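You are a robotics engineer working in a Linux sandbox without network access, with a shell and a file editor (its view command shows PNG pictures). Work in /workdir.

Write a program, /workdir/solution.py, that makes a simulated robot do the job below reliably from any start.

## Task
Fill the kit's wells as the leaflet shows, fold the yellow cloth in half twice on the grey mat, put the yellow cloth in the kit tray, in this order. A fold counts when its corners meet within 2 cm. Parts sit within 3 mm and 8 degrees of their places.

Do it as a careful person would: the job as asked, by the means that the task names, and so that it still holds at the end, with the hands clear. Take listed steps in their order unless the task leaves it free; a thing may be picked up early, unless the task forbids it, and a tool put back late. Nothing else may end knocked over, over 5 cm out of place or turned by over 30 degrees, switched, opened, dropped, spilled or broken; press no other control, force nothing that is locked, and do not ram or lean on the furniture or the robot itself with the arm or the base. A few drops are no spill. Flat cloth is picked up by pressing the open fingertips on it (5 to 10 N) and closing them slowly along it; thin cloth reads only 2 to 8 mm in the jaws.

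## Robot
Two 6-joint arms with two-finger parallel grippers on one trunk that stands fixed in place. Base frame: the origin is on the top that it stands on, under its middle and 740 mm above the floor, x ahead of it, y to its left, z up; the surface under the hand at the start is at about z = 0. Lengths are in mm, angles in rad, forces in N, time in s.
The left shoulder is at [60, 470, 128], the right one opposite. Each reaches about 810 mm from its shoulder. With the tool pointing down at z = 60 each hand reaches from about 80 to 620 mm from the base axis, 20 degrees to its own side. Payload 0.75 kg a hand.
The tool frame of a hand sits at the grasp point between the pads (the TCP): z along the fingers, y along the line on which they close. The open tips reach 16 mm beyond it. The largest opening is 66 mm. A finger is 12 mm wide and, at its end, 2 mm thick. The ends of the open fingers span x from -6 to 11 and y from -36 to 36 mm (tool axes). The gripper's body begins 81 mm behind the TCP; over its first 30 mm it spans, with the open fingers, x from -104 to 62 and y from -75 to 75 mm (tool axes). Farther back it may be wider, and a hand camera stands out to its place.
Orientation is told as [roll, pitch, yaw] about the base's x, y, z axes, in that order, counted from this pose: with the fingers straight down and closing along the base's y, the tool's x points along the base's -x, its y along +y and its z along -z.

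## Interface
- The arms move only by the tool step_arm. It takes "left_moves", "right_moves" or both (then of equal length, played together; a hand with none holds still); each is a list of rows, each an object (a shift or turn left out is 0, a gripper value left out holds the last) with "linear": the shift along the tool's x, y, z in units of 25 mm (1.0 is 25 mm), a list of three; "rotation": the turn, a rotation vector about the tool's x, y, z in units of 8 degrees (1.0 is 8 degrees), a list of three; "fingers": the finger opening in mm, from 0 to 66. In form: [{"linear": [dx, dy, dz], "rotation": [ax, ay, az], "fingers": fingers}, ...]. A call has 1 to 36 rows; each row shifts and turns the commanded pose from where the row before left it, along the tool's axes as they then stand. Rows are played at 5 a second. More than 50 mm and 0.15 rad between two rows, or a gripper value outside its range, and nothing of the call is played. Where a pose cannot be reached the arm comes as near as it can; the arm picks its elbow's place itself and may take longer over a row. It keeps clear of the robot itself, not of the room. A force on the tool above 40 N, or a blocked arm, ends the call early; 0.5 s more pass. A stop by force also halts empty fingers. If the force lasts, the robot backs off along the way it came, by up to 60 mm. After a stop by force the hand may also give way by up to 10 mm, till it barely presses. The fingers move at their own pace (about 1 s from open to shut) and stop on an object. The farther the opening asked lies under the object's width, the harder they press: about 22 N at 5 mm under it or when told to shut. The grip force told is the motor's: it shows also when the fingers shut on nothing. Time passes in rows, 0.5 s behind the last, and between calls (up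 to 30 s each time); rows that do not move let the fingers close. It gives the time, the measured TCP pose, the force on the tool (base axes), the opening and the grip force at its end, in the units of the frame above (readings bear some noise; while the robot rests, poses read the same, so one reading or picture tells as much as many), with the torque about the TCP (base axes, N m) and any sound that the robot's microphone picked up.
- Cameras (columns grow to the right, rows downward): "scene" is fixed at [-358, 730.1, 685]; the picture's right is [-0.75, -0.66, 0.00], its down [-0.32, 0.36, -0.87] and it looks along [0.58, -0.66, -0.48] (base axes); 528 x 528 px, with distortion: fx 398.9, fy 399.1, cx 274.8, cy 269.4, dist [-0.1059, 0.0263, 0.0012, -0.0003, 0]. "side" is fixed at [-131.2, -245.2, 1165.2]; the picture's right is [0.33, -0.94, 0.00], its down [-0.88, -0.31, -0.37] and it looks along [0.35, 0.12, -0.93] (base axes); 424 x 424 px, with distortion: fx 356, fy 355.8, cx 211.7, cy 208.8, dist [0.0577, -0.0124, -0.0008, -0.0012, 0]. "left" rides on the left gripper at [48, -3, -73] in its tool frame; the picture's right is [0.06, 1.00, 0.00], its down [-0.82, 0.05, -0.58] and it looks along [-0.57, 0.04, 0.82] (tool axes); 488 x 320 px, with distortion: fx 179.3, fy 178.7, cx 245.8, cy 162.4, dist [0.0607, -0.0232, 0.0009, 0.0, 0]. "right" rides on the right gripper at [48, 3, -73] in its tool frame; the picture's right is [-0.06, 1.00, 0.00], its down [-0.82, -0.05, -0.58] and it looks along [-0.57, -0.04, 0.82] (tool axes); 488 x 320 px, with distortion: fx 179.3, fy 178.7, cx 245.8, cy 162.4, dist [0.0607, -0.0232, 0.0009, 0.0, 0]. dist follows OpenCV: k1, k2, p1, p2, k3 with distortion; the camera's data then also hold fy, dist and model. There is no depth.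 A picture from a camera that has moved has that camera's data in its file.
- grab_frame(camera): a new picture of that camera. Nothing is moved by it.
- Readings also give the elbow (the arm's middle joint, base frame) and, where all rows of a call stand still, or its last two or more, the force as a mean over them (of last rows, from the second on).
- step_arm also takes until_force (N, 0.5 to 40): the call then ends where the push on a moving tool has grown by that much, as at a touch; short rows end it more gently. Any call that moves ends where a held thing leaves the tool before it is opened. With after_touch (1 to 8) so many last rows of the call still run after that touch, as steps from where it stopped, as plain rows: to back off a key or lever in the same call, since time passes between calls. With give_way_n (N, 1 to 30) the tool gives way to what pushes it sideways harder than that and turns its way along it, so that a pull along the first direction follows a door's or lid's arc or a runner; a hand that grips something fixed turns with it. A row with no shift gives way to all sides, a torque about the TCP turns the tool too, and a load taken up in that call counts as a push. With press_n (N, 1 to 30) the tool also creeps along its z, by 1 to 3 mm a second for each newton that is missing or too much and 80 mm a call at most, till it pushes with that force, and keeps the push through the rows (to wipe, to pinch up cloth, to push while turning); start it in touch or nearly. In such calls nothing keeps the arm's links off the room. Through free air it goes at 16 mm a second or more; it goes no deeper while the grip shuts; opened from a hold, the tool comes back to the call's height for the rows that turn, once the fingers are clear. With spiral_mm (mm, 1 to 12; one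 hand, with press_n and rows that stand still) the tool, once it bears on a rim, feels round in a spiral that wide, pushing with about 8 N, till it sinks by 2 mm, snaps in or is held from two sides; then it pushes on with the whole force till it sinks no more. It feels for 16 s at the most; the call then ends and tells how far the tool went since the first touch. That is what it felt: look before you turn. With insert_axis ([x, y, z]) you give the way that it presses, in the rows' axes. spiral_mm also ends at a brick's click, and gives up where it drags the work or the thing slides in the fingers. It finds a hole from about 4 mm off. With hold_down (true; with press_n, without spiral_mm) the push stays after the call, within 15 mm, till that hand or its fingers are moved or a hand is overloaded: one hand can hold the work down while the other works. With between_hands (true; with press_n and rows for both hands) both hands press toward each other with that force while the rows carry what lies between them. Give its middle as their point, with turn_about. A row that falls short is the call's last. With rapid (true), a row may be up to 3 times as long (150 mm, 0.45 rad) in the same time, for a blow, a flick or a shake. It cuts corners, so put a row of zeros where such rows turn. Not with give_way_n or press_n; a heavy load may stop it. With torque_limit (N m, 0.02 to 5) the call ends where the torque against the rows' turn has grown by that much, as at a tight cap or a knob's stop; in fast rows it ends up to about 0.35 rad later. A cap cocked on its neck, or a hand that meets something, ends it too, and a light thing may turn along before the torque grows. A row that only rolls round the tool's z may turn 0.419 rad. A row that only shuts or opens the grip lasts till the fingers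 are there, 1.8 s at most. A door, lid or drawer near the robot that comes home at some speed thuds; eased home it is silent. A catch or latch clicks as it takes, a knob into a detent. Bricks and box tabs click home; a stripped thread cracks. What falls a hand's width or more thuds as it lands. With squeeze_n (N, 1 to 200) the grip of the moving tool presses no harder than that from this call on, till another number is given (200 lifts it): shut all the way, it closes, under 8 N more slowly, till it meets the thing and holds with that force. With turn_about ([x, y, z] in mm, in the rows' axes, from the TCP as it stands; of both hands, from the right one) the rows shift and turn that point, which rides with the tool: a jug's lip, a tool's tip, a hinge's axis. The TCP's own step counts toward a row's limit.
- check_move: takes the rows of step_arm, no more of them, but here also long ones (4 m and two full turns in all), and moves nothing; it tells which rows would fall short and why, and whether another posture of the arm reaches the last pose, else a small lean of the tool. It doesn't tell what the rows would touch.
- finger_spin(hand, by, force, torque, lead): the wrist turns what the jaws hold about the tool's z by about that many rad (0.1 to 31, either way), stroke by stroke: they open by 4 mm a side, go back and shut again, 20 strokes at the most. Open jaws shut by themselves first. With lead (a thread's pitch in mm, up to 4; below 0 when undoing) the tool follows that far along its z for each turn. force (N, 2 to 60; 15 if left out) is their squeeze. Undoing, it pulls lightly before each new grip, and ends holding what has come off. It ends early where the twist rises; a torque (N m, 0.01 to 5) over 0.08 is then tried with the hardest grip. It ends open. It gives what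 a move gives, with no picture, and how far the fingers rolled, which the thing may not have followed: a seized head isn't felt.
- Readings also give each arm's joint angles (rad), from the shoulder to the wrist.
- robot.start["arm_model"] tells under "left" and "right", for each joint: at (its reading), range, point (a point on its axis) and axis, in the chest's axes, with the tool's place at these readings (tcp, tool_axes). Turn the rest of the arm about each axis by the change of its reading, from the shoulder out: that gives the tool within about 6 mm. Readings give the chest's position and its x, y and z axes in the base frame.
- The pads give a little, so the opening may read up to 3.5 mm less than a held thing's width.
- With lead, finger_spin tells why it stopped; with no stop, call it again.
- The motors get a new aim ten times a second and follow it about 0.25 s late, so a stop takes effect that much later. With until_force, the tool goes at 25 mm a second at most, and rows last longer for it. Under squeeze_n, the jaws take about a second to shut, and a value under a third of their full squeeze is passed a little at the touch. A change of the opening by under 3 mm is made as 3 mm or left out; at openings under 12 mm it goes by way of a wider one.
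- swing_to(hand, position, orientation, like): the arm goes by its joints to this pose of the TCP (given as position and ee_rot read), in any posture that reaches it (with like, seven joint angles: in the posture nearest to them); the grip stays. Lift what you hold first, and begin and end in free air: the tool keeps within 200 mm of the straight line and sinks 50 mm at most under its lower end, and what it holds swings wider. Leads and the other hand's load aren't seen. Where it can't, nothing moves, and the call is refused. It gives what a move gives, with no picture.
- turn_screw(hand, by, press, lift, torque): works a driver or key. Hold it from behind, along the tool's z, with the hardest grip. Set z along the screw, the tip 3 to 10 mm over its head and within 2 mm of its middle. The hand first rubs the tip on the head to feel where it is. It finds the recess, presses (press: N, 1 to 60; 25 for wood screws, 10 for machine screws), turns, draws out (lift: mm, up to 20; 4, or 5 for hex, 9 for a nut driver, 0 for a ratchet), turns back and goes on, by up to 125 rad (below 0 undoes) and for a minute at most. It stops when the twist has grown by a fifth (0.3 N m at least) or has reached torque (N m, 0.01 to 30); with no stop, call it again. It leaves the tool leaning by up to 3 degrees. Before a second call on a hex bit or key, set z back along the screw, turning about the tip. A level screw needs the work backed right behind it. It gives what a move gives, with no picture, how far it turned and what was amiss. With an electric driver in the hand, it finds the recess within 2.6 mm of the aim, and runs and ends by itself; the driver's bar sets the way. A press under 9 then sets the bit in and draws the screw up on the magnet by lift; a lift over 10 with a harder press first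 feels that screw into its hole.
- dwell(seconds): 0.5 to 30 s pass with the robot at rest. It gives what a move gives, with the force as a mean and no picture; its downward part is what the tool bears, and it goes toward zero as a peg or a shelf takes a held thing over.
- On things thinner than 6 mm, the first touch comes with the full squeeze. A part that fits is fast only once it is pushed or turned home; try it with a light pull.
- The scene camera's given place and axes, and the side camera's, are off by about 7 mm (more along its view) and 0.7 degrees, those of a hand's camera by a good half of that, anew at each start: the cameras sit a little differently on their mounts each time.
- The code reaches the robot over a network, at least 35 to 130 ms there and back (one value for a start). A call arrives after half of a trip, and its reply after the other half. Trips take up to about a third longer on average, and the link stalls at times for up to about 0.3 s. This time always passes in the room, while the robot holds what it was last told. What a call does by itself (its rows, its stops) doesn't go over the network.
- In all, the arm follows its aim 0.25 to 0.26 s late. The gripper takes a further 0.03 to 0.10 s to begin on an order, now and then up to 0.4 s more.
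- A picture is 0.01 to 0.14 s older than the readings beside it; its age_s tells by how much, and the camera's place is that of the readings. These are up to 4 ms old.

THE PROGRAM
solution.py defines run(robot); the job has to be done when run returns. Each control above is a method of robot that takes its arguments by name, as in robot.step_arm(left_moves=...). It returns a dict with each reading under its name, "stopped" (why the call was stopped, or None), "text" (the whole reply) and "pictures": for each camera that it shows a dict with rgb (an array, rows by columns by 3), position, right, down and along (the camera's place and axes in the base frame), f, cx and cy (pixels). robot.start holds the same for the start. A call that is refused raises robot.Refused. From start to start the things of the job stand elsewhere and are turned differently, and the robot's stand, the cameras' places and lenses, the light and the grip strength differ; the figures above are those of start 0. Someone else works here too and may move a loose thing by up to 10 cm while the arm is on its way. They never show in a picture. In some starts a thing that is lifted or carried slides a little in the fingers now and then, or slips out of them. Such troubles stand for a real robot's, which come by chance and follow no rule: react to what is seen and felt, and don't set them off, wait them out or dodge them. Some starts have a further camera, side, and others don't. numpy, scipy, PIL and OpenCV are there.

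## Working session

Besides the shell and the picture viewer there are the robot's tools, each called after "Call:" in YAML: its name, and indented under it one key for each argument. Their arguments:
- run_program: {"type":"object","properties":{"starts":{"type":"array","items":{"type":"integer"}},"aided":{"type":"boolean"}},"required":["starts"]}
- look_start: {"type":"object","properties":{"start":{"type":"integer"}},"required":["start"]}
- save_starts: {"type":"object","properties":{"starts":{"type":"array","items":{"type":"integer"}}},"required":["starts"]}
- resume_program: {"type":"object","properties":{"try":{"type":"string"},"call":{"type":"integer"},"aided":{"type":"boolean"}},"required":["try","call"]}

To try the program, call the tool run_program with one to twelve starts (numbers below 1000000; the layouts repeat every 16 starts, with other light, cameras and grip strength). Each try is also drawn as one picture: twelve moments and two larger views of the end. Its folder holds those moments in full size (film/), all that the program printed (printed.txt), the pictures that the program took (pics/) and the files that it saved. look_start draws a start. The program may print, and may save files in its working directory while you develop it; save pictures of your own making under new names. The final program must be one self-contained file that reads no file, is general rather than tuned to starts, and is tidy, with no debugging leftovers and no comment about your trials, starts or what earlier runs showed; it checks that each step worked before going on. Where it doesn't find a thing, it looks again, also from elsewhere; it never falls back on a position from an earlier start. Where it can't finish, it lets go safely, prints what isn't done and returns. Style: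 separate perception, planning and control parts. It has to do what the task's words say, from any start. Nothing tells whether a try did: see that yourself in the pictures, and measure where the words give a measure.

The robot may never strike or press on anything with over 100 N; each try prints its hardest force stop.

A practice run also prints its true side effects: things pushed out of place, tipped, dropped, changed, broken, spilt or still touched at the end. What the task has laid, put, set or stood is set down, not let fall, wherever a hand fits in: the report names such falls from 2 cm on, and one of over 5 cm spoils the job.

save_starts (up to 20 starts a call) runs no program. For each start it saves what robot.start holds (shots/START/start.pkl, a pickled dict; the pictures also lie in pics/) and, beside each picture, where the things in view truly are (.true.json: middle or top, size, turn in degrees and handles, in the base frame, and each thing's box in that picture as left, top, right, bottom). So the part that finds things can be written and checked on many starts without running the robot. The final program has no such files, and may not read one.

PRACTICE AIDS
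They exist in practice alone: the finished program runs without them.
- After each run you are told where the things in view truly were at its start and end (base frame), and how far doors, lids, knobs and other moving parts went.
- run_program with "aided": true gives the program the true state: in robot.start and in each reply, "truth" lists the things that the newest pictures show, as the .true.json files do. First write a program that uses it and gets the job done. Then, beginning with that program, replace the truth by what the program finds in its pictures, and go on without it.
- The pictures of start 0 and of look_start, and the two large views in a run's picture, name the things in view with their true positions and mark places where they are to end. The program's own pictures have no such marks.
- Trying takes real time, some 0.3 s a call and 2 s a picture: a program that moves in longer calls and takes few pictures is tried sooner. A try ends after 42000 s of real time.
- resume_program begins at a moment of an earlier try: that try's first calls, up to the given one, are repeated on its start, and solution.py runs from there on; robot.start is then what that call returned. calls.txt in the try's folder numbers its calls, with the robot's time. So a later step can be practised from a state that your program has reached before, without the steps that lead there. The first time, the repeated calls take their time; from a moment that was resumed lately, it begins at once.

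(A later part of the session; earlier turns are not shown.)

```bash
cd /workdir && cat exps/032.py; cat dev/cl.py; cat dev/harness.py; cat dev/post.py; cat dev/story.py; cat dev/dry.py; cat dev/mock.py
```

```text
import sys; sys.path.insert(0,'/workdir/dev')
from cl import *
def measures(r,c,tag,laid):
    s,sk,st=c.outline.shape(laid.R[:,0]); q=c.outline.quad(laid.R[:,0]); C=laid.inverse()(r.off(r.corners()))
    r.say(tag,'pairs',ints(apart(r)),'C',ints(C),'sides',np.round(s,1).tolist(),round(sk/DEG,1),round(st,1),'quad',ints(laid.inverse()(q)[:,:2]))
def laid_of(sw):
    end,way=(np.mean([s.poses[i](TIP) for s in sw.values()],0) for i in (-1,-2)); return placed(*end[:2],bearing(end-way))
def body(r,first=parts_first):
    d,scene,views=first(r)
    c=Cloth(d,scene,views); look=c.look
    def capped(*a,**kw):
        look(*a,**kw)
        if r.time>CAP and r.stage=='open': raise TimeUp
    c.look=capped
    try:
        c.look(c.outline.centre,130)
        for trial in range(5):
            r.stage='open'; sw=c.flatten()
            if not sw: continue
            r.say('FLAT'); r.stage='fold1'
            if not c.lay(sw,'fold1',0.7,0.8,0,6): c.look(c.outline.centre,150); continue
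            c.look_behind(sw); laid=laid_of(sw); measures(r,c,'RESULT1',laid); c.loose=laid([-125,148,0])
            if apart(r)[1]>30: continue
            r.stage='fold2'
            for _ in range(2):
                sw=plan_second_fold(c.arms,scene,c.outline)
                if c.lay(sw,'fold2',3.4,0.8,0,P_.press2): break
                c.look(c.outline.centre,90)
            else: continue
            c.look_behind(sw); laid=laid_of(sw); measures(r,c,'RESULT2',laid); c.loose=laid([-125,-74,0])
            if apart(r)[-1]>45: continue
            r.stage='stow'
            for _ in range(2):
                sw=plan_stow(c.arms,scene,c.outline)
                if c.lay(sw,'stow',0.7,1.5,1,P_.stow_press): break
                c.look(c.outline.centre,90)
            else: continue
            c.look_behind(sw); measures(r,c,'RESULT3',laid_of(sw)); return
    except TimeUp: r.say('time up')
CAP=640
run=harnessed(body)
"""cloth experiment helpers"""
import os,re,pickle
from harness import *
from prog import *
START=int(re.search(r'start(\d+)',os.getcwd()).group(1)) if 'start' in os.getcwd() else 0
def ints(a): return np.round(a).astype(int).tolist()
def truth(r,d,tag=None):
    d.look('scene'); C=r.off(r.corners()); t=r.truth['yellow cloth']
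    if tag: r.say(tag,ints(C),'sides',ints(norm(C-np.roll(C,1,0))),t['lies_open'],t['top_z'])
    return C
def hooks(r,d):
    r.keep.update(looks=[],snaps=[]); r.stage='heap'
    def which(c):
        dist=norm((r.off(r.corners())-c.tip)[:,:2]); return f'c{dist.argmin()}@{dist.min():.0f} m{c.merit:.2f}'
    def looked(c,n):
        idx=[i for i,x in enumerate(r.calls) if x['name']=='grab_frame'][-n]; C=r.off(r.corners()); t=r.truth['yellow cloth']; s,sk,st=c.outline.shape(X)
        r.keep['looks'].append((r.stage,idx,len(r.calls))); D=norm(C[:,None]-C)[np.triu_indices(4,1)]
        r.say('LOOK',r.stage,n,ints(C),ints(np.sort(D)),t['lies_open'],t['top_z'],'| seen',round(c.outline.area/900),ints(s),round(sk/DEG),round(st),'MB',__import__('resource').getrusage(0).ru_maxrss//1024)
    def snap(tag,frame=None,names=('left','right')):
        n0=len(r.calls); [d.look(n) for n in names or ('scene',)]; r.keep['snaps'].append((tag,n0,len(r.calls)))
        if frame: r.say(tag,ints(frame.inverse()(r.off(r.corners()))),[ints(frame.inverse()(h.pose(TIP))) for h in d.hands.values()],[h.gap for h in d.hands.values()])
    P.WHICH,P.LOOKED,P.SNAP=which,looked,snap
def parts_first(r):
    d=Driver(r); scene,views=survey(d)
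    tc=r.truth['kit tray']['centre']; r.off=scene.tray*placed(tc[0],tc[1],0).inverse()
    r.keep.update(arms=d.arms,scene=scene,off=r.off); say=P.LOG; P.LOG=lambda *a: r.say(*a) if a[0] in('again','SHORT') else None
    for part in PARTS: scene.parts[part]=search_part(views,part,scene) or Pose(r.off(at_height(r.truth[part.name]['centre'],0)))
    d.move({'left':PARKS['left']})
    k=Kit(d,scene)
    try:
        for part in PARTS: k.fill(part)
    except Unfinished as e: r.say('PARTS FAILED',e); d.grip({'right':66}); k.load=np.zeros((0,3)); k.move(k.hand.goal.shifted(120*Z))
    k.travel(PARKS['right'],66); P.LOG=say; hooks(r,d)
    return d,scene,views
def resumed(r,run):
    L=pickle.load(open(f'/workdir/runs/{run}/log.pkl','rb')); k=L['keep']
    class R: start=L['calls'][0]['reply']
    d=Driver(R()); d.robot=r
    for n,h in d.hands.items(): h.arm=d.arms[n]=k['arms'][n]
    d.take(r.dwell(seconds=.5))
    for n in d.hands: d.synchronise(n)
    r.off=k['off']; r.keep.update(arms=d.arms,scene=k['scene'],off=r.off); r.calls[0]=L['calls'][0]; hooks(r,d)
    return d,k['scene'],[d.look('left')]
def apart(r):
    C=r.corners(); return np.sort(norm(C[:,None]-C)[np.triu_indices(4,1)])
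class TimeUp(BaseException): pass
def stack(r,tag,frame=None):
    C=r.off(r.corners()); r.say(tag,ints(apart(r)),ints((C-C.mean(0)*[1,1,0])),'flat',round(max(norm((C[:,None]-C)[...,:2]).ravel())))
    return apart(r)[-1]
import sys,pickle,time,traceback,shutil
sys.path.insert(0,'/workdir/dev')
import numpy as np
import prog as P
np.set_printoptions(precision=1,suppress=True,linewidth=200)
class Proxy:
    """records every call; keeps the truth; say() writes to log.txt"""
    def __init__(s,robot):
        s._r=robot; s.start=robot.start; s.Refused=robot.Refused; s.calls=[]; s.truth={}; s.t0=time.time(); s.time=0; s.f=open('log.txt','w'); s.keep={}; s.n=0
        s._note('start',{},robot.start); shutil.copy('/workdir/dev/prog.py','prog_used.py')
    def _note(s,name,kw,r):
        for t in r.get('truth',[]) or []:
            if 'centre' in t and not(t['name']=='leaflet' and t['centre'][1]>500): s.truth[t['name']]=t
        s.time=r.get('time',s.time); s.last=r
        s.calls.append(dict(name=name,kw=kw,reply=dict(r),truth=dict(s.truth),time=s.time))
    def __getattr__(s,name):
        if name.startswith('_'): raise AttributeError(name)
        def call(**kw):
            r=getattr(s._r,name)(**kw); s.n+=1; s._note(name,kw,r)
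            if r.get('stopped') and 'until_force' not in kw: s.say('STOP',r['stopped'][:150])
            return r
        return call
    def say(s,*a): print(f'[{s.n} {s.time:.0f}s]',*a,file=s.f,flush=True)
    def corners(s): return np.array(s.truth['yellow cloth']['own_corners'])
    def save(s): pickle.dump(dict(calls=s.calls,keep=s.keep),open('log.pkl','wb')); s.say('real',round(time.time()-s.t0))
def harnessed(body):
    def run(robot):
        r=Proxy(robot); P.LOG=r.say; P.ROBOT=r
        try: body(r)
        except BaseException: r.say(traceback.format_exc()); print(traceback.format_exc().splitlines()[-1][:80])
        finally: r.save()
    return run
import sys; sys.path.insert(0,'/workdir/dev')
from orth import *
# post.py index cols half cell runs...: the index-th look of each run, contrast stretched
def one(run,k,half,cell):
    L,sc,vs=calibrated(run); off=L['keep']['off']; tag,a,b=L['keep']['looks'][k]
    t=L['calls'][b-1]['truth']['yellow cloth']; C=off(np.array(t['own_corners'])); mid=(C.min(0)+C.max(0))/4+off(np.array(t['centre']))/2
    im=top([v for v in vs if a<=v.index<b],mid,half,cell).astype(float); y=(im[...,0]+im[...,1])/2-im[...,2]>50
    lo,hi=np.percentile(im[y][:,1],[1,99.5]); g=np.clip((im[...,1]-lo)/(hi-lo),0,1)*215+40
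    im=np.where(y[...,None],g[...,None]*[1,1,.6],im*.35).astype(np.uint8).copy()
    for j,c in enumerate(C):
        p=((mid+half-c)[[1,0]]/cell).astype(int); cv2.circle(im,tuple(p),3,(255,0,0),1); cv2.putText(im,f'{j}:{c[2]:.0f}',tuple(p+[5,5]),0,0.36,(255,40,40),1)
    return im,f"{run[9:]}/{k} {t['lies_open']} t{t['top_z']:.0f}"
if __name__=='__main__':
    r=[one(x.split('/')[0],int(x.split('/')[1]) if '/' in x else int(sys.argv[1]),float(sys.argv[3]),float(sys.argv[4])) for x in sys.argv[5:]]
    sheet([x[0] for x in r],int(sys.argv[2]),labels=[x[1] for x in r])
import sys,re,glob
for f in sorted(x for a in sys.argv[1:] for x in glob.glob(f'/workdir/runs/{a}*/log.txt')):
    out=[]
    for l in open(f):
        l=l.strip(); m=re.match(r'\[(\d+) (\d+)s\] (.*)',l)
        if not m:
            if 'Error' in l: out.append(l[:120])
            continue
        t,b=m.group(2),m.group(3)
        if b.startswith('LOOK'):
            m=re.search(r'\] ([\d.]+) ([\d.]+) \| seen (\d+) (\[.*?\]) (\d+) (\d+)',b)
            out.append(f'>{m.group(1)}'+(f' {m.group(4).replace(" ","")}k{m.group(5)}s{m.group(6)}' if int(m.group(3))>85 else '')+';')
        elif b.startswith('RESULT'): out.append('\n   '+t+' '+b.replace(', ',',')+'\n  ')
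        elif b.startswith('SPREAD'): out.append(('SPREAD' if b.split()[1]=='1' else 'SHAKE')+'('+','.join(re.findall(r'c\d@\d+',b))+')')
        elif re.match('DRAG|SLIDE|UNROLL|HANG|MISS|HINDER|FLAT|time|PARTS|SHAKE|PULL|again',b): out.append(b.split()[0]+''.join(re.findall(r' c\d@\d+',b)))
    print(f.split('/')[3][9:]+':',' '.join(out))
import sys; sys.path.insert(0,'/workdir/dev')
from mock import *
import time
np.set_printoptions(precision=1,suppress=True,linewidth=200)
P.LOG=lambda *a: a[0] in ('touch','pinched','landed','slid') or print('   ',*[str(x).replace('array','') for x in a])
S=pickle.load(open('/workdir/dev/scenes.pkl','rb'))
for k in map(int,sys.argv[1:]):
    arms,sc=S[k]; sc.parts={p:sc.tray*p.well for p in PARTS}; m=Mock(pickle.load(open(f'/workdir/shots/{k}/start.pkl','rb'))); d=Driver(m); t=time.time()
    for n,h in d.hands.items(): h.arm=d.arms[n]=arms[n]
    d.move(PARKS); c=Cloth(d,sc,[d.look('left')]); nxt=[]
    def look(spot,spread,name='left'):
        c.grips.park(OTHER[name])
        for pose in cloth_lookouts(c.arms[name],spot,spread): d.swing(sc,name,pose,66)
        c.outline=nxt.pop(0)
    c.look=look; sq=c.square
    c.outline=outline_of(sq*Pose([-15,0,0]),130,148); nxt+=[outline_of(sq*Pose([-15,0,0]),130,148),outline_of(sq*Pose([-55,20,0]),148,148)]
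    sw=c.flatten(); print(k,'flat',m.t)
    def laid_of(sw):
        end,way=(np.mean([s.poses[i](TIP) for s in sw.values()],0) for i in (-1,-2)); return placed(*end[:2],bearing(end-way))
    laid=laid_of(sw); nxt.append(outline_of(laid*Pose(-54*X),74,148)); print(c.lay(sw,'f1',.7,.8,0,6)); c.look_behind(sw)
    print('reopen',next(opening_moves(c.arms,sc,c.outline,sq,[],[],laid([-125,148,0])))[0])
    sw=plan_second_fold(c.arms,sc,c.outline); laid=laid_of(sw); nxt.append(outline_of(laid*Pose(-50*X),74,74)); print(c.lay(sw,'f2',.7,.8,0,6)); c.look_behind(sw)
    kind,h=next(opening_moves(c.arms,sc,c.outline,sq,[],[],laid([-125,-74,0]))); print('reopen',kind)
    sw=plan_stow(c.arms,sc,c.outline); nxt.append(c.outline); print(c.lay(sw,'st',.7,1.5,1,5)); c.look_behind(sw); print(c.open_further(kind,h),m.t,time.time()-t)
"""kinematic stand-in for the robot, to find exceptions without a sim"""
import sys,pickle,copy; sys.path.insert(0,'/workdir/dev')
import numpy as np
import prog as P
from prog import *
class Mock:
    class Refused(Exception): pass
    def __init__(s,start):
        s.start=start; s.t=0; s.pose={}; s.gap={}; s.mount={}
        for n in ('left','right'):
            r,p,y=start[n+'_ee_rot']; s.pose[n]=tool_pose(start[n+'_position'],y,p,r); s.gap[n]=66.; s.mount[n]=s.pose[n].inverse()*View(start['pictures'][n]).read_pose
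    def reply(s):
        d=dict(time=s.t,stopped=None,text='')
        for n,p in s.pose.items():
            d.update({n+'_position':p.p.tolist(),n+'_ee_rot':Rotation.from_matrix(p.R@POINTING_DOWN).as_euler('xyz').tolist(),n+'_finger_gap':max(s.gap[n],5.),n+'_wrist_force':[0,0,0]})
        return d
    def step_arm(s,**kw):
        for n in s.pose:
            rows=kw.get(n+'_moves',[]); assert len(rows)<=36
            for row in rows:
                l,a=np.array(row.get('linear',[0,0,0]))*25,np.array(row.get('rotation',[0,0,0]))*8*DEG; assert norm(l)<=50 and norm(a)<=.15
                s.pose[n]=s.pose[n]*Pose(l,rotation(a)); s.gap[n]=row.get('fingers',s.gap[n])
        s.t+=.5+.2*max(len(kw.get(n+'_moves',[])) for n in s.pose); return s.reply()
    def swing_to(s,hand,position,orientation): s.pose[hand]=tool_pose(position,*orientation[::-1]); return s.reply()
    def dwell(s,seconds): return s.reply()
    def grab_frame(s,camera):
        pic=dict(s.start['pictures'][camera])
        if camera in s.pose:
            c=s.pose[camera]*s.mount[camera]; pic.update(position=c.p.tolist(),right=c.R[:,0].tolist(),down=c.R[:,1].tolist(),along=c.R[:,2].tolist())
        return dict(s.reply(),pictures={camera:pic})
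def outline_of(pose,hx,hy):
    o=Outline.__new__(Outline); o.origin=at_height(pose.p,1.5)-[400,400,0]; tips=pose([[-hx,-hy,0],[hx,-hy,0],[hx,hy,0],[-hx,hy,0]])
    o.mask=cv2.fillPoly(np.zeros((800,800),np.uint8),[np.int32(np.rint((tips-o.origin)[:,:2]))],1); c=cv2.findContours(o.mask,cv2.RETR_EXTERNAL,cv2.CHAIN_APPROX_NONE)[0][0]
    o.area=cv2.contourArea(c); o.centre=pose.p; o.points=o.origin*[1,1,0]+o.evened(c[::-1,0]); o.sure=np.ones(len(o.points),bool); o.has_moved=lambda v: False
    return o
```

```bash
cd /workdir && python3 dev/story.py 025 032 2>&1 | cut -c1-700; ls runs | tail -30; cat dev/orth.py
```

```text
56: >0.26; DRAG c3@4 >0.57; SHAKE(c2@89,c3@43) >0.75; SHAKE(c3@7,c2@56) >0.76; SHAKE(c1@31,c0@9) >0.77; SLIDE c3@12 >0.76; SHAKE(c0@45,c1@34) >0.78; SLIDE c3@12 >0.78; SHAKE(c0@22,c1@29) >0.69; SLIDE c2@3 >0.71; SLIDE c3@5 >0.78; DRAG c2@3 >0.73; SHAKE(c0@23,c1@30) >0.63; time
57: >0.25; DRAG c3@4 >0.72; SLIDE c2@3 >0.66; SPREAD(c2@3,c3@2) >0.9 [265,290,263,295]k1s2; FLAT >0.52; 
   344 RESULT1 [6,12]
   >0.28; 
   413 RESULT2 hands 2 [10,21,37,40,49,50] [[-16,-10,1],[21,-4,1],[22,6,1],[-27,7,6]] flat 50
   DRAG c3@166 >0.28; DRAG c1@129 >0.3; DRAG c2@2 >0.3; DRAG c3@165 >0.29; DRAG c1@143 >0.25; DRAG c0@2 >0.26; time
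58: >0.23; DRAG c3@55 >0.62; SHAKE(c2@40,c3@2) >0.59; SHAKE(c1@9,c0@3) >0.65; SPREAD(c2@13,c3@3) >0.87; FLAT >0.52; 
   413 RESULT1 [4,14]
   >0.27; 
   458 RESULT2 hands 1 [10,11,16,19,26,26] [[-12,8,1],[-4,1,1],[10,-6,7],[7,-3,16]] flat 26
   >0.21; 
   502 RESULT3 v2 tray False [22,44,86,90,90,99] [[-37,-36,1],[34,33,1],[13,39,1],[-11,-36,36]] flat 99
  
59: >0.23; DRAG c3@4 >0.68; SLIDE c1@3 >0.88; SHAKE(c0@3,c1@1) >0.83; SPREAD(c2@3,c3@2) >0.85; FLAT >0.54; 
   385 RESULT1 [18,41]
   MISSED >0.52; MISSED >0.52; >0.26; 
   507 RESULT2 hands 1 [13,20,22,134,141,151] [[24,104,1],[-16,-24,2],[1,-35,3],[-8,-44,3]] flat 151
  
60: again >0.27; DRAG c3@35 >0.64; SHAKE(c2@81,c3@28) >0.64; SHAKE(c2@81,c3@28) >0.64; SHAKE(c2@81,c3@34) SHAKE(c2@81,c3@28) >0.64; SHAKE(c2@81,c3@36) SHAKE(c2@81,c3@29) >0.64; SHAKE(c2@81,c3@35) SHAKE(c2@81,c3@27) SHAKE(c3@102,c1@35) >0.64; SHAKE(c2@81,c3@59) SHAKE(c3@103,c1@34) DRAG c1@34 >0.79; SLIDE c0@32 >0.6; SLIDE c0@32 >0.58; SHAKE(c2@55,c3@35) >0.7; SHAKE(c1@8,c0@35) >0.7; SHAKE(c1@8,c0@36) >0.7; SHAKE(c1@7,c0@36) >0.7; SHAKE(c1@9,c0@36) >0.7; time
61: >0.26; DRAG c3@4 >0.61; SHAKE(c2@82,c3@2) >0.33; DRAG c2@94 >0.43; DRAG c0@2 >0.4; DRAG c2@82 >0.43; DRAG c0@3 >0.43; DRAG c0@2 >0.41; DRAG c2@65 >0.41; DRAG c0@2 MISSED >0.41; DRAG c3@5 >0.44; SLIDE c3@38 >0.44; SPREAD(c3@32,c1@120) >0.47; time
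62: >0.3; DRAG c3@4 >0.77; SLIDE c1@3 >0.89; SHAKE(c0@1,c1@3) >0.81; SPREAD(c2@2,c3@3) >0.92 [279,292,263,294]k1s5; FLAT >0.52; 
   350 RESULT1 [4,4]
   >0.27; 
   412 RESULT2 hands 2 [8,10,12,15,16,25] [[-6,12,1],[-2,-2,1],[6,-9,6],[1,0,8]] flat 25
   >0.26; 
   454 RESULT3 v2 tray False [5,14,20,23,25,28] [[-8,13,1],[5,9,1],[1,-10,5],[2,-12,9]] flat 27
   >0.24; 
   498 RESULT3 v3 tray True [19,82,100,124,146,155] [[45,91,5],[-36,-30,8],[46,-33,11],[-54,-28,13]] flat 155
  
63: >0.26; DRAG c3@3 >0.74; SLIDE c1@1 >0.95 [290,275,290,290]k3s4; SHAKE(c0@4,c1@1) >0.83; SPREAD(c2@3,c3@2) >0.89 [268,288,264,299]k1s3; FLAT >0.51; 
   368 RESULT1 [7,7]
   MISSED >0.49; >0.25; 
   468 RESULT2 hands 2 [7,8,11,19,21,24] [[-9,12,1],[6,-2,1],[0,-5,4],[4,-6,11]] flat 22
   >0.18; 
   512 RESULT3 v3 tray False [13,42,44,48,53,74] [[-8,34,1],[12,-5,1],[-1,-7,3],[-2,-22,49]] flat 56
  
64: >0.34; DRAG c3@2 >0.76; SLIDE c1@1 >0.86; SHAKE(c1@1,c2@3) >0.72; SPREAD(c0@12,c3@28) >0.85; FLAT >0.49; 
   395 RESULT1 [7,40]
   >0.26; 
   449 RESULT2 hands 1 [22,45,66,136,141,152] [[-36,-7,1],[-37,15,1],[97,41,1],[-24,-50,8]] flat 152
   DRAG c2@114 >0.35; DRAG c3@55 >0.39; DRAG c1@4 >0.35; DRAG c0@4 >0.4; DRAG c1@77 >0.4; time
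65: >0.26; DRAG c3@4 >0.63; SHAKE(c2@79,c3@49) MISSED >0.66; SHAKE(c2@72,c3@4) >0.68; SPREAD(c1@3,c0@3) >0.91 [268,296,263,291]k2s4; UNROLL >0.91 [268,293,267,287]k1s7; SLIDE c2@2 >0.81; SHAKE(c3@4,c2@1) >0.82; SPREAD(c1@13,c0@13) >0.77; SHAKE(c3@3,c2@6) >0.83; SPREAD(c1@13,c0@6) >0.77; UNROLL >0.85; SHAKE(c3@21,c2@22) >0.75; SPREAD(c1@12,c0@12) >0.78; time
66: again again >0.26; DRAG c3@4 >0.49; SHAKE(c3@44,c1@2) >0.5; SHAKE(c1@7,c2@3) >0.5; HANG c2@27 >0.43; DRAG c1@61 >0.31; DRAG c0@70 >0.57; SHAKE(c3@2,c2@40) >0.58; HANG c3@38 >0.25; DRAG c0@73 >0.27; DRAG c2@47 >0.38; DRAG c3@39 >0.45; HANG c2@23 >0.38; time
67: >0.24; DRAG c3@4 >0.65; DRAG c0@5 >0.77; SPREAD(c2@3,c3@2) >0.94 [294,295,273,291]k1s11; UNROLL >0.99 [296,288,294,291]k1s10; UNROLL >0.98 [293,287,296,292]k2s6; FLAT >0.52; 
   376 RESULT1 pairs [8,10,287,292,295,300] C [[-135,138,7],[-109,-153,12],[-105,-161,6],[-130,133,4]] sides [145.6,293.3,147.3,300.9] 1.6 4.4 quad [[-112,-161],[33,-146],[11,147],[-136,139]]
   >0.28; 
   428 RESULT2 pairs [6,16,21,31,33,39] C [[-104,-66,15],[-93,-54,1],[-131,-55,1],[-102,-62,11]] sides [172.1,148.0,149.0,152.9] 6.1 9.9 quad [[-134,-63],[37,-77],[42,71],[-107,87]]
   >0.3; 
   461 RESULT3 pairs [19,21,32,35,41,60] C [[-97,-88,10],[-132,-68,5],[-150,-60,5],[-117,-64,18]] sides [183.1,153.0,149.5,148.0] 0.7 16.5 quad [[-153,-66],[29,-86],[12,66],[-137,81]]
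  
68: >0.31; DRAG c3@2 >0.75; SLIDE c1@3 >0.96 [289,286,293,287]k0s17; SHAKE(c0@3,c1@2) >0.73; SPREAD(c2@3,c3@3) >0.9 [263,291,271,296]k1s10; UNROLL >1.0 [295,290,298,293]k0s3; FLAT >0.53; 
   423 RESULT1 pairs [13,21,286,296,298,309] C [[-117,157,7],[-134,-141,9],[-132,-152,2],[-133,144,1]] sides [147.9,290.9,145.9,310.6] 5.8 12.8 quad [[-134,-152],[14,-146],[9,145],[-136,159]]
   >0.28; 
   481 RESULT2 pairs [8,8,13,23,28,30] C [[-104,-61,12],[-107,-56,1],[-131,-54,1],[-104,-62,4]] sides [171.1,145.0,150.2,149.9] 5.2 6.8 quad [[-133,-57],[37,-76],[45,69],[-103,90]]
   >0.29; 
   514 RESULT3 pairs [11,20,26,31,37,56] C [[-102,-70,13],[-134,-51,5],[-153,-47,5],[-124,-55,8]] sides [183.8,145.1,148.3,159.2] 6.6 13.1 quad [[-156,-61],[28,-71],[18,73],[-129,95]]
  
69: >0.23; DRAG c0@29 >0.29; DRAG c2@78 >0.32; DRAG c0@46 >0.33; HANG c2@3 >0.32; DRAG c1@4 >0.31; DRAG c3@31 >0.32; DRAG c1@24 >0.32; HANG c2@56 >0.44; DRAG c2@31 >0.58; SHAKE(c0@101,c1@3) >0.58; SHAKE(c1@7,c2@1) >0.49; HANG c2@36 >0.34; DRAG c3@35 >0.31; time
70: >0.26; DRAG c3@4 >0.65; SHAKE(c2@126,c3@74) >0.56; SHAKE(c3@25,c1@55) >0.58; HANG c0@4 >0.4; DRAG c2@26 >0.4; DRAG c2@27 >0.41; DRAG c0@3 >0.45; HANG c0@4 >0.39; DRAG c1@58 >0.53; SHAKE(c3@0,c1@117) MISSED >0.54; DRAG c2@1 >0.61; DRAG c1@85 >0.57; SHAKE(c2@11,c1@44) >0.43; time
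71: >0.31; DRAG c3@4 >0.65; SHAKE(c3@4,c1@3) >0.44; SHAKE(c1@43,c2@4) >0.51; HANG c2@28 >0.48; SHAKE(c2@59,c0@3) >0.43; DRAG c1@74 >0.33; DRAG c2@20 >0.33; HANG c2@20 MISSED >0.34; HANG c1@109 HANG c2@19 MISSED >0.34; HANG c2@18 HANG c1@107 HANG c1@49 HANG c3@49 >0.35; DRAG c1@3 >0.44; time
72: >0.26; DRAG c3@3 >0.59; SHAKE(c2@90,c3@61) MISSED >0.64; SLIDE c3@3 >0.53; SHAKE(c1@2,c3@3) >0.33; HANG c3@39 >0.34; DRAG c1@5 >0.28; DRAG c3@39 >0.4; DRAG c1@2 >0.36; HANG c1@2 >0.43; SHAKE(c3@32,c1@58) MISSED >0.48; SHAKE(c3@38,c1@46) >0.33; DRAG c0@3 >0.35; DRAG c2@3 >0.75; time
73: >0.25; DRAG c3@4 >0.71; DRAG c1@2 >0.95 [315,310,285,233]k7s38; SPREAD(c2@3,c3@4) >0.91 [265,292,266,295]k1s12; UNROLL >0.99 [297,291,293,293]k1s9; UNROLL >0.99 [294,291,296,292]k0s8; SPREAD(c2@2,c3@11) >0.9 [265,295,264,295]k0s8; UNROLL >1.0 [296,292,297,294]k0s8; FLAT >0.52; 
   455 RESULT1 pairs [5,11,292,292,296,296] C [[-135,147,10],[-125,-145,6],[-127,-149,3],[-128,147,1]] sides [147.7,295.0,147.5,298.4] 1.0 4.3 quad [[-130,-151],[18,-147],[12,148],[-135,148]]
   >0.31; 
   506 RESULT2 pairs [15,48,56,62,100,113] C [[-109,-57,1],[-107,-43,1],[-112,5,1],[-146,49,1]] sides [143.7,134.9,169.8,191.8] 26.1 38.3 quad [[-104,-56],[38,-72],[47,63],[-107,136]]
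   HANG c0@4 >0.4; DRAG c2@90 >0.39; DRAG c0@3 >0.47; SHAKE(c2@34,c0@4) >0.43; time
024_start50
024_start51
024_start52
024_start53
024_start54
024_start55
025_start56
025_start57
025_start58
025_start59
025_start60
025_start61
025_start62
025_start63
025_start64
026_start20
027_start21
028_start62
029_start62
030_start62
031_start62
032_start65
032_start66
032_start67
032_start68
032_start69
032_start70
032_start71
032_start72
032_start73
import sys; sys.path.insert(0,'/workdir/dev')
from an import *
def top(views,mid,half,cell,z=4):
    ax=np.arange(half,-half,-cell); G=grid(mid[0]+ax,mid[1]+ax,[z]); acc=np.zeros((len(G),3)); W=np.zeros(len(G))
    for v in views:
        px=v.project(G); c,seen=v.lookup(v.rgb,px); d=G-v.pose.p
        w=seen*(abs(d[:,2])/norm(d)**2*400)**30; acc+=c*w[:,None]; W+=w
    return (acc/np.maximum(W,1e-60)[:,None]).reshape(len(ax),len(ax),3).astype(np.uint8).copy()
def tops(run,pat,half=175,cell=1.0):
    L,sc,vs=calibrated(run); off=L['keep']['off']
    for tag,a,b in L['keep'].get('looks',[]):
        if __import__('re').search(pat,tag):
            t=L['calls'][b-1]['truth']['yellow cloth']; C=off(np.array(t['own_corners'])); mid=off(np.array(t['centre']))
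            im=top([v for v in vs if a<=v.index<b],mid,half,cell)
            for k,c in enumerate(C):
                p=((mid+half-c)[[1,0]]/cell).astype(int); cv2.circle(im,tuple(p),3,(255,0,0),1); cv2.putText(im,f'{k}:{c[2]:.0f}',tuple(p+[5,5]),0,0.36,(200,0,0),1)
            yield im,f"{run[9:]} {tag} {b} {t['lies_open']} t{t['top_z']:.0f}"
if __name__=='__main__':
    r=[x for run in sys.argv[5:] for x in tops(run,sys.argv[1],float(sys.argv[3]),float(sys.argv[4]))]
    sheet([x[0] for x in r],int(sys.argv[2]),labels=[x[1] for x in r])
```

```bash
cd /workdir && cat src/10_geometry.py src/50_paths.py
```

```text
"""Fill the cleaning kit's wells, fold the yellow cloth twice and lay it in the kit tray.

The file has five parts: geometry and the known shapes, perception, planning, control, and the job
that ties them together.  Lengths are in mm, angles in rad unless a name says otherwise.
"""
import copy
import itertools
from dataclasses import dataclass, field

import cv2
import numpy as np
from scipy.ndimage import gaussian_filter1d, map_coordinates, minimum_filter1d
from scipy.spatial import cKDTree
from scipy.spatial.transform import Rotation

# ======================================================================================
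# Geometry and known shapes
# ======================================================================================

X, Y, Z = np.eye(3)
DEG = np.pi / 180
POINTING_DOWN = np.diag([-1.0, 1.0, -1.0])


class Unfinished(Exception):
    """A step of the job could not be done."""


class Hindered(Unfinished):
    """A move could not be made as planned; another may do."""


def rotation(vector):
    return cv2.Rodrigues(np.asarray(vector, float))[0]


def rotation_vector(matrix):
    return Rotation.from_matrix(matrix).as_rotvec()


def norm(vectors):
    return np.linalg.norm(vectors, axis=-1)


def unit(vectors):
    vectors = np.asarray(vectors, float)
    return vectors / np.maximum(norm(vectors), 1e-9)[..., None]


def wrap(angle):
    return (angle + np.pi) % (2 * np.pi) - np.pi


def heading(angle):
    """Level unit vectors at these angles from the x axis."""
    return np.stack([np.cos(angle), np.sin(angle), np.zeros_like(angle, float)], -1)


def bearing(vector):
    return np.arctan2(vector[1], vector[0])


def at_height(point, z):
    return np.array([point[0], point[1], z], float)


def grid(*axes):
    return np.array(list(itertools.product(*axes)), float)


class Pose:
    """A rigid placement; calling it maps points from its own frame to the outer one."""

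    def __init__(self, p=(0, 0, 0), R=np.eye(3)):
        self.p, self.R = np.array(p, float), np.array(R, float)

    def __call__(self, points):
        return np.asarray(points, float) @ self.R.T + self.p

    def __mul__(self, other):
        return Pose(self(other.p), self.R @ other.R)

    def inverse(self):
        return Pose(-self.R.T @ self.p, self.R.T)

    def shifted(self, shift):
        return Pose(self.p + shift, self.R)

    def nudged(self, twist):
        """Shifted by twist[:3] and turned about its own origin by twist[3:]."""
        return Pose(self.p + twist[:3], rotation(twist[3:]) @ self.R)

    @property
    def yaw(self):
        return bearing(self.R[:, 0])

    @property
    def facing(self):
        """The yaw of a tool pose: the way that the hand's camera looks."""
        return wrap(bearing(self.R[:, 1]) - np.pi / 2)


def placed(x, y, yaw):
    """The pose of a thing that stands on the table."""
    return Pose([x, y, 0], rotation(yaw * Z))


def tool_pose(position, yaw, pitch=0.0, roll=0.0):
    """A tool pose; with no pitch and roll the fingers point down, and the camera looks along yaw."""
    return Pose(position, Rotation.from_euler("xyz", [roll, pitch, yaw]).as_matrix() @ POINTING_DOWN)


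def robust_fit(residuals, start, prior, spread, scale, rounds=5):
    """Gauss-Newton fit that plays down residuals beyond scale; prior and spread hold each unknown."""
    x = np.array(start, float)
    for _ in range(rounds):
        r = residuals(x)
        jacobian = np.array([residuals(x + step) - r for step in np.diag(spread * 1e-3)]).T * 1e3
        weight = 1 / (scale ** 2 + r ** 2) / 4
        hessian = jacobian.T @ (jacobian * weight[:, None]) + np.eye(len(x))
        x = x - spread * np.linalg.solve(hessian, jacobian.T @ (weight * r) + (x - prior) / spread)
    return x


class Arm:
    """Kinematics of one arm, and the errors by which its true pose differs from the one read.

    The errors are six joint offsets, two bends under the arm's weight, the shift and tilt of its
    foot and the shift and turn of the hand's camera.
    """

    ERROR_SPREAD = np.r_[np.array([1.5, 1, 1, 3, 2, 3, 0.5, 0.5]) * DEG, 3, 3, 2, 0.2 * DEG, 0.2 * DEG,
                         4, 4, 4, np.full(3, 0.4 * DEG)]

    def __init__(self, model, chest):
        joints = [0, 1, 3, 4, 5, 6]
        shoulder, elbow, wrist = np.array(model["point"])[[1, 3, 5]]
        self.shoulder = shoulder + chest
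        self.upper, self.fore = norm(elbow - shoulder), norm(wrist - elbow)
        self.hand = norm(model["tcp"] - wrist)
        outward = np.cross(model["axis"][1], Z)
        self.bend = np.arctan2((elbow - shoulder) @ outward, (elbow - shoulder)[2]) - model["at"][1]
        self.limits = np.array(model["range"])[joints]
        self.errors = np.zeros(len(self.ERROR_SPREAD))
        self.mount = None

    def elbow_and_wrist(self, q):
        outward = heading(q[0])
        upper, fore = q[1] + self.bend, q[1] + q[2]
        elbow = self.shoulder + self.upper * (np.sin(upper) * outward + np.cos(upper) * Z)
        return elbow, elbow + self.fore * (np.sin(fore) * outward + np.cos(fore) * Z)

    def read_pose(self, q):
        """The tool pose that the robot tells at these joint angles."""
        R = (rotation(q[0] * Z) @ rotation((q[1] + q[2]) * Y)
             @ rotation(q[3] * Z) @ rotation(q[4] * Y) @ rotation(q[5] * Z))
        return Pose(self.elbow_and_wrist(q)[1] + self.hand * R[:, 2], R)

    def read_joints(self, pose):
        """Inverse of read_pose, elbow up and wrist bent down; the arm is stretched if too short."""
        wrist = pose.p - self.hand * pose.R[:, 2] - self.shoulder
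        reach = norm(wrist)
        cosines = np.array([self.upper ** 2 + reach ** 2 - self.fore ** 2, self.fore ** 2 + reach ** 2 - self.upper ** 2])
        raised, lowered = np.arccos(np.clip(cosines / (2 * reach * np.array([self.upper, self.fore])), -1, 1))
        waist, slope = bearing(wrist), np.arccos(wrist[2] / reach)
        shoulder, fore = slope - raised - self.bend, slope + lowered
        W = (rotation(waist * Z) @ rotation(fore * Y)).T @ pose.R
        return np.array([waist, shoulder, fore - shoulder, np.arctan2(W[1, 2], W[0, 2]),
                         np.arccos(np.clip(W[2, 2], -1, 1)), np.arctan2(W[2, 1], -W[2, 0])])

    def levers(self, q):
        """How far the arm's weight hangs out from the shoulder and from the elbow, about 0 to 1."""
        fore = np.sin(q[1] + q[2])
        return np.array([0.6 * np.sin(q[1] + self.bend) + 0.4 * fore, fore])

    def joint_errors(self, q, errors):
        return errors[:6] + np.r_[0, errors[6:8] * (self.levers(q) - [0.5, 0.9]), 0, 0, 0]

    def foot_error(self, errors):
        tilt = rotation([errors[11], errors[12], 0])
        return Pose(errors[8:11] + self.shoulder - tilt @ self.shoulder, tilt)

    def true_pose(self, q, errors=None):
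        errors = self.errors if errors is None else errors
        return self.foot_error(errors) * self.read_pose(q + self.joint_errors(q, errors))

    def true_mount(self, errors=None):
        """The hand camera's pose in the tool frame."""
        return self.mount.nudged((self.errors if errors is None else errors)[13:])

    def joints(self, pose):
        """The joint readings at which the tool truly has this pose."""
        q = self.read_joints(self.foot_error(self.errors).inverse() * pose)
        return q - self.joint_errors(q, self.errors)

    def margin(self, q):
        """The least angle left to a joint's end, a stretched elbow or a straight wrist."""
        return min((q - self.limits[:, 0]).min(), (self.limits[:, 1] - q).min(),
                   q[2] - self.bend - 0.2, q[4] - 0.2, 2.0 - abs(q[3]))

    def within_reach(self, q):
        return np.clip(q, np.maximum(self.limits[:, 0] + 0.02, [-9, -9, self.bend + 0.1, -9, -9, -9]), self.limits[:, 1] - 0.02)

    def surfaces(self, q, body):
        """Points on the forearm and those of body, given in the tool frame: where they truly are, and where the robot takes them to be."""
        elbow, wrist = self.elbow_and_wrist(q)
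        side = np.cross(Z, heading(q[0]))
        under = unit(np.cross(wrist - elbow, side))
        forearm = np.linspace(elbow, wrist, 14)[:, None] + 35 * np.array([side, -side, under, -under])
        return np.array([np.r_[pose(body), forearm.reshape(-1, 3)] for pose in (self.true_pose(q), self.read_pose(q))])


# A finger's cross-sections in the tool frame: z, least x, greatest x, thickness beyond the opening.
FINGER_SECTIONS = [(16, -1, 9, 2), (-10, -10, 17, 12), (-40, -20, 34, 24), (-70, -20, 30, 24)]
# A finger as the hand's camera sees it: two convex pieces, with y counted from the opening.
FINGER_PIECES = np.array([[(9.3, 0, 16.3), (-1, 0, 16.3), (9.3, 2, 16.3), (15, 11, -10), (17.5, 17, -27), (-25, 5, -60), (0, 30, -55)],
                          [(17, 14, -20), (17.5, 17, -27), (20, 30, -36), (17, 60, -40), (-20, 110, -58), (-25, 5, -60), (0, 5, -20)]])
TIP = np.array([4.0, 0.0, 16.0])
PAD = np.array([4.0, 0.0, 10.0])
FULL_GAP = 66.0

TRAY_RIM = np.array([133.4, 127.8, 30.4])
TRAY_FOOT = np.array([130.2, 126.1, 5.0])
TRAY_INSIDE = np.array([129.2, 123.5])
TRAY_FLOOR = 4.0
FOAM_FRONT, FOAM_TOP = 65.7, 28.5
WELLS_X = 100.5
MAT_HALF = np.array([310.0, 460.0, 0.0])
LEAFLET_HALF = np.array([96.5, 210.0, 0.0])
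LEAFLET_HEIGHT = 265.0
CLOTH_SIDE = 300.0


def hand_points(gap):
    """Points on those faces of a hand that can meet something, in the tool frame."""
    sections = np.array(FINGER_SECTIONS[::-1], float)
    fingers = []
    for z in (16, 7, -2, -11, -21, -32, -44, -57):
        low, high, thick = (np.interp(z, sections[:, 0], column) for column in sections.T[1:])
        sides = gap / 2 + np.linspace(0, thick, 2 + int(thick / 13))
        fingers.append(grid(np.linspace(low, high, 2 + int((high - low) / 13)), np.r_[sides, -sides], [z]))
    wrist = [48 * heading(np.arange(12) * np.pi / 6) + z * Z for z in (-125, -160, -195, -230)]
    return np.concatenate(fingers + wrist + [grid(np.linspace(-22, 28, 5), np.linspace(-78, 78, 13), [-72]),
                                             grid([40, 52, 64], [-18, -6, 6, 18], [-68]),
                                             grid(np.linspace(-112, -36, 7), np.linspace(-33, 33, 6), [-85]),
                                             grid([-112, 66], [-30, 0, 30], [-115, -145])])


# ======================================================================================
# Planning: paths
# ======================================================================================

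def between(arm, start, end):
    """A function that gives the poses on the straight way from start (0) to end (1), and the turn on it.

    The tool spins about its own axis the way round that the wrist allows.
    """
    swing = np.cross(start.R[:, 2], end.R[:, 2])
    swing = unit(swing) * np.arctan2(norm(swing), start.R[:, 2] @ end.R[:, 2])
    spin = rotation_vector((rotation(swing) @ start.R).T @ end.R)[2]
    first, last = arm.joints(start), arm.joints(end)
    allowed = (last[5] - first[5]) - (last[0] - first[0])
    spin += 2 * np.pi * np.round((allowed - spin) / (2 * np.pi))

    def pose(share):
        return Pose(start.p + share * (end.p - start.p), rotation(share * swing) @ start.R @ rotation(share * spin * Z))
    return pose, np.hypot(norm(swing), spin)


def nearest_on_path(poses, point):
    """The pose on the lines through these poses that lies nearest to a point."""
    options = []
    for start, end in zip(poses, poses[1:]):
        line = end.p - start.p
        share = np.clip((point - start.p) @ line / max(line @ line, 1e-9), 0, 1)
        options.append(Pose(start.p + share * line, start.R @ rotation(share * rotation_vector(start.R.T @ end.R))))
    return min(options, key=lambda pose: norm(pose.p - point))


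def joint_paths(arms, routes, speed):
    """Joint angles for each row of routes that are passed together, leg by leg, easing in and out."""
    count = max(len(route) for route in routes.values())
    routes = {name: route + route[-1:] * (count - len(route)) for name, route in routes.items()}
    legs, rows = [], []
    for index in range(count - 1):
        ways = {name: between(arms[name], *route[index:index + 2]) for name, route in routes.items()}
        length = max(norm(route[index + 1].p - route[index].p) for route in routes.values())
        legs.append({name: way[0] for name, way in ways.items()})
        rows.append(max(length / min(speed / 5, 42), max(way[1] for way in ways.values()) / 0.12, 1e-6))
    ends = np.r_[0, np.cumsum(rows)]
    pace = np.ones(int(np.ceil(ends[-1])) + (ends[-1] > 1))
    pace[[0, -1]] = 0.5
    paths = {name: [] for name in routes}
    for time in np.cumsum(pace) / pace.sum() * ends[-1]:
        index = min(np.searchsorted(ends, time) - 1, count - 2)
        for name, path in paths.items():
            path.append(arms[name].joints(legs[index][name]((time - ends[index]) / rows[index])))
    return paths


# ======================================================================================
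# Planning: keeping clear of things
# ======================================================================================

# The robot's own mast and arm feet: x, y, radius and height.
ROBOT_FOOTPRINTS = [(0, 0, 51, 42), (0, 0, 45, 120), (-18, 0, 38, 600), (60, 470, 108, 18), (60, -470, 108, 18),
                    (60, 470, 80, 200), (60, -470, 80, 200)]


def round_things(scene, points, margin, without):
    """Upright cylinders, as x, y, radius and height, that make up the robot and the parts within a margin of the points."""
    discs = list(ROBOT_FOOTPRINTS)
    for part, pose in scene.parts.items():
        if part not in without:
            lean = norm(pose.R[:2, 2])
            for z in np.linspace(part.height, 0, 9):
                radius = max(part.radius_at(z - 8 * (z > 8)), 5)
                discs.append((*pose(z * Z)[:2], radius, pose(z * Z)[2] + lean * radius))
    discs = np.array(discs, float)
    outside = np.maximum(points.min(0)[:2] - discs[:, :2], discs[:, :2] - points.max(0)[:2]).max(1)
    return discs[(outside < discs[:, 2] + margin) & (points[:, 2].min() < discs[:, 3] + margin)]


def needed_lift(scene, points, margin, without=()):
    """How far each set of points has to rise to keep a margin from all on the table."""
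    flat = points.reshape(-1, 3)
    top = np.full(len(flat), -float(margin))
    if scene.tray not in without:
        on_tray = (abs(scene.tray.inverse()(flat)[:, :2]) < TRAY_RIM[:2] + margin).all(1)
        top[on_tray] = TRAY_RIM[2]
    x, y, _ = abs(scene.leaflet.inverse()(flat)).T - (margin + 4)
    top = np.maximum(top, np.where((y < LEAFLET_HALF[1]) & (x < LEAFLET_HALF[0]), LEAFLET_HEIGHT * (1 - np.maximum(x, 0) / LEAFLET_HALF[0]), -margin))
    for x, y, radius, height in round_things(scene, flat, margin, without):
        near = (flat[:, 0] - x) ** 2 + (flat[:, 1] - y) ** 2 < (radius + margin) ** 2
        top[near] = np.maximum(top[near], height)
    return np.maximum(top + margin - flat[:, 2], 0).reshape(points.shape[:-1]).max(-1)


def room_for(scene, points, without=(), most=16.0):
    """The margin, from 0 to most, that each set of points keeps from all on the table; 0 too if it dips into the table."""
    flat = points.reshape(-1, 3)
    z = flat[:, 2]
    room = np.where(z < 0, 0, most)
    if scene.tray not in without:
        x, y, _ = local = scene.tray.inverse()(flat).T
        in_bay = np.min([TRAY_INSIDE[0] + x, FOAM_FRONT - x, TRAY_INSIDE[1] - abs(y)], 0) * (z > TRAY_FLOOR)
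        room = np.minimum(room, np.maximum((abs(local.T) - TRAY_RIM).max(1), in_bay))
    x, y, _ = abs(scene.leaflet.inverse()(flat)).T - 4
    slope = LEAFLET_HEIGHT / LEAFLET_HALF[0]
    room = np.minimum(room, np.max([y - LEAFLET_HALF[1], z - LEAFLET_HEIGHT, (z - LEAFLET_HEIGHT + slope * x) / np.hypot(1, slope)], 0))
    for x, y, radius, height in round_things(scene, flat, most, without):
        room = np.minimum(room, np.maximum(np.hypot(flat[:, 0] - x, flat[:, 1] - y) - radius, z - height))
    return np.maximum(room, 0).reshape(points.shape[:-1]).min(-1)


def room_beside(other, surfaces, most=16.0):
    """The same for the margin of each of an arm's surfaces from the other arm's, both as they are and as the robot takes them."""
    distances = [cKDTree(other[kind]).query(surfaces[..., kind, :, :], distance_upper_bound=most + 15)[0].min(-1) for kind in (0, 1)]
    return np.clip(np.min(distances, 0) - 14, 0, most)


def route_over(arm, scene, start, end, body, margin, without=(), via=None):
    """Poses from above start to above end, as low as the points of body, in the tool frame, can pass."""
    way, turn = between(arm, start, end)
    shares = np.linspace(0, 1, 3 + int(max(norm(end.p - start.p), 100 * turn) / 15))
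    bend = np.zeros(3) if via is None else via
    poses = [way(share).shifted(np.sin(np.pi * share) * bend) for share in shares]
    lifts = needed_lift(scene, np.array([pose(body) for pose in poses]), margin, without)
    heights = np.array([pose.p[2] for pose in poses]) + lifts
    apart = np.maximum(abs(np.arange(len(poses))[:, None] - np.arange(len(poses))) - 2, 0)
    heights = (heights - 18 * apart).max(1)
    return [Pose(at_height(pose.p, z), pose.R) for pose, z in zip(poses, heights)]


def lowest_route(arm, scene, start, end, body, margin, without=()):
    """Of the straight route and some bent ones within reach, the one that stays lowest."""
    aside = unit(np.cross(end.p - start.p, Z))
    routes = [route_over(arm, scene, start, end, body, margin, without, bend * aside) for bend in (0, 25, -25, 50, -50, 85, -85)]

    def cost(route):
        points = np.array([pose.p for pose in route])
        beyond_reach = min(arm.margin(arm.joints(pose)) for pose in route) < 0
        return 1e3 * beyond_reach + points[:, 2].max() + points[:, 2].mean() + 0.1 * norm(np.diff(points, axis=0)).sum()
    return min(routes, key=cost)


def swing_rows(arm, postures):
    """Joint angles for each row of a swing that takes the joints evenly from each posture to the next."""
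    rows = []
    for start, end in zip(postures, postures[1:]):
        poses = [arm.read_pose(q) for q in np.linspace(start, end, 13)]
        steps = [first.inverse() * second for first, second in zip(poses, poses[1:])]
        count = 12 * max(max(norm(step.p) / 42, norm(rotation_vector(step.R)) / 0.12) for step in steps)
        rows += list(np.linspace(start, end, int(count) + 2)[1:])
    return rows


def free_swing(arm, scene, start, end, body, other):
    """The rows of a swing from one posture to another, by way of higher and drawn-back poses if room needs that."""
    def retreat(q, rise, back, ahead):
        pose = arm.true_pose(q)
        return arm.within_reach(arm.joints(pose.shifted(rise * Z + ahead * X + back * unit((arm.shoulder - pose.p) * [1, 1, 0]))))

    def room(rows):
        surfaces = np.array([arm.surfaces(q, body) for q in rows])
        return np.min([room_for(scene, surfaces[:, 0]), room_beside(other, surfaces), surfaces[:, 0, :, 2].min(1) - 30], 0).min()

    enough, best = min(room([start, end]), 14) - 1, (-np.inf, None)
    for first, last in sorted(itertools.product([(0, 0, 0), (70, 0, 0), (70, 90, 0), (160, 0, 0), (160, 160, 0), (60, 40, 120)], repeat=2), key=np.sum):
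        rows = swing_rows(arm, [start] + [retreat(q, *way) for q, way in ((start, first), (end, last)) if any(way)] + [end])
        best = max(best, (room(rows), rows), key=lambda option: option[0])
        if best[0] >= enough:
            break
    if best[0] < min(enough, 3):
        raise Hindered("there is no clear way for a hand")
    return best[1]


# ======================================================================================
# Planning: grasps
# ======================================================================================

YAWS = np.arange(-180, 180, 15) * DEG


def open_gap(part):
    return min(2 * part.radius_at(part.grip_height) + 20, FULL_GAP)


def release_gap(part):
    return max(2 * part.radius_at(part.grip_height), 2 * part.radii[-1]) + 9


def merits(arm, scene, poses, gap, without):
    """How good each tool pose is, by its room and by the arm's ease there and above it; very low if impossible."""
    room = room_for(scene, np.array([pose(hand_points(gap)) for pose in poses]), without)
    joints = np.array([arm.joints(pose) for pose in poses])
    ease = np.array([min(arm.margin(q), arm.margin(arm.joints(pose.shifted(70 * Z)))) for q, pose in zip(joints, poses)])
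    return room + 12 * np.minimum(ease, 0.35) - 1e3 * ((room < 2) | (ease < 0.03)), joints


def plan_transfer(arm, scene, part):
    """The best tool pose to grasp a standing part with, and the part's pose in its well that goes with it."""
    standing, best = scene.parts[part], (-500, None, None)
    for pitch in np.array([0, -12, 12, -25, -38, -50]) * DEG:
        grasps = [tool_pose(standing(part.grip_height * Z), yaw, pitch) * Pose(-PAD) for yaw in YAWS]
        seats = [scene.tray * part.well * placed(0, 0, yaw) for yaw in YAWS]
        hold = tool_pose(part.grip_height * Z, 0, pitch) * Pose(-PAD)
        picking, from_joints = merits(arm, scene, grasps, open_gap(part), [part])
        placing, to_joints = merits(arm, scene, [seat * hold for seat in seats], release_gap(part), [part, scene.tray])
        merit = picking[:, None] + placing - 2 * abs(from_joints[:, 5:] - to_joints[:, 5]) - 10 * abs(pitch) - 0.5 * abs(to_joints[:, 5])
        pick, place = np.unravel_index(merit.argmax(), merit.shape)
        if merit[pick, place] > best[0]:
            best = merit[pick, place], grasps[pick], seats[place]
    if best[1] is None:
        raise Unfinished(f"the hand can't get at the {part.name}")
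    return best[1:]


# Spots from which views take in all the table that the right hand works on.
SEARCH_SPOTS = np.array([(380, -380, 0), (320, -60, 0), (150, -220, 0), (260, 120, 0), (330, -540, 0), (520, -330, 0)], float)


def lookouts(arm, spot):
    """Two tool poses from which the hand's camera sees a spot of the table from different sides."""
    outward, chosen = bearing(spot - arm.shoulder), []
    for turn in (-35 * DEG, 35 * DEG):
        options = [tool_pose(at_height(spot - back * heading(outward + turn * share), 215), outward + turn * share, pitch * DEG)
                   for back, pitch, share in ((30, 5, 1), (90, -10, 1), (160, -25, 0.6), (260, -35, 0.3))]
        chosen += [pose for pose in options if arm.margin(arm.joints(pose)) > 0.08 and norm((pose.p - arm.shoulder)[:2]) > 200][:1]
    return chosen
```

```bash
cd /workdir && python3 dev/post.py 1 6 200 1.6 025_start56 025_start57 025_start58 025_start59 025_start60 025_start61 025_start62 025_start63 025_start64 032_start65 032_start66 032_start67 032_start68 032_start69 032_start70 032_start71 032_start72 032_start73 && cp /tmp/s.png /tmp/s1.png && python3 dev/post.py 0 6 130 1.05 025_start56 025_start57 025_start58 025_start59 025_start60 025_start61 025_start62 025_start63 025_start64 032_start65 032_start66 032_start67 032_start68 032_start69 032_start70 032_start71 032_start72 032_start73
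```

```text
(no output)
```

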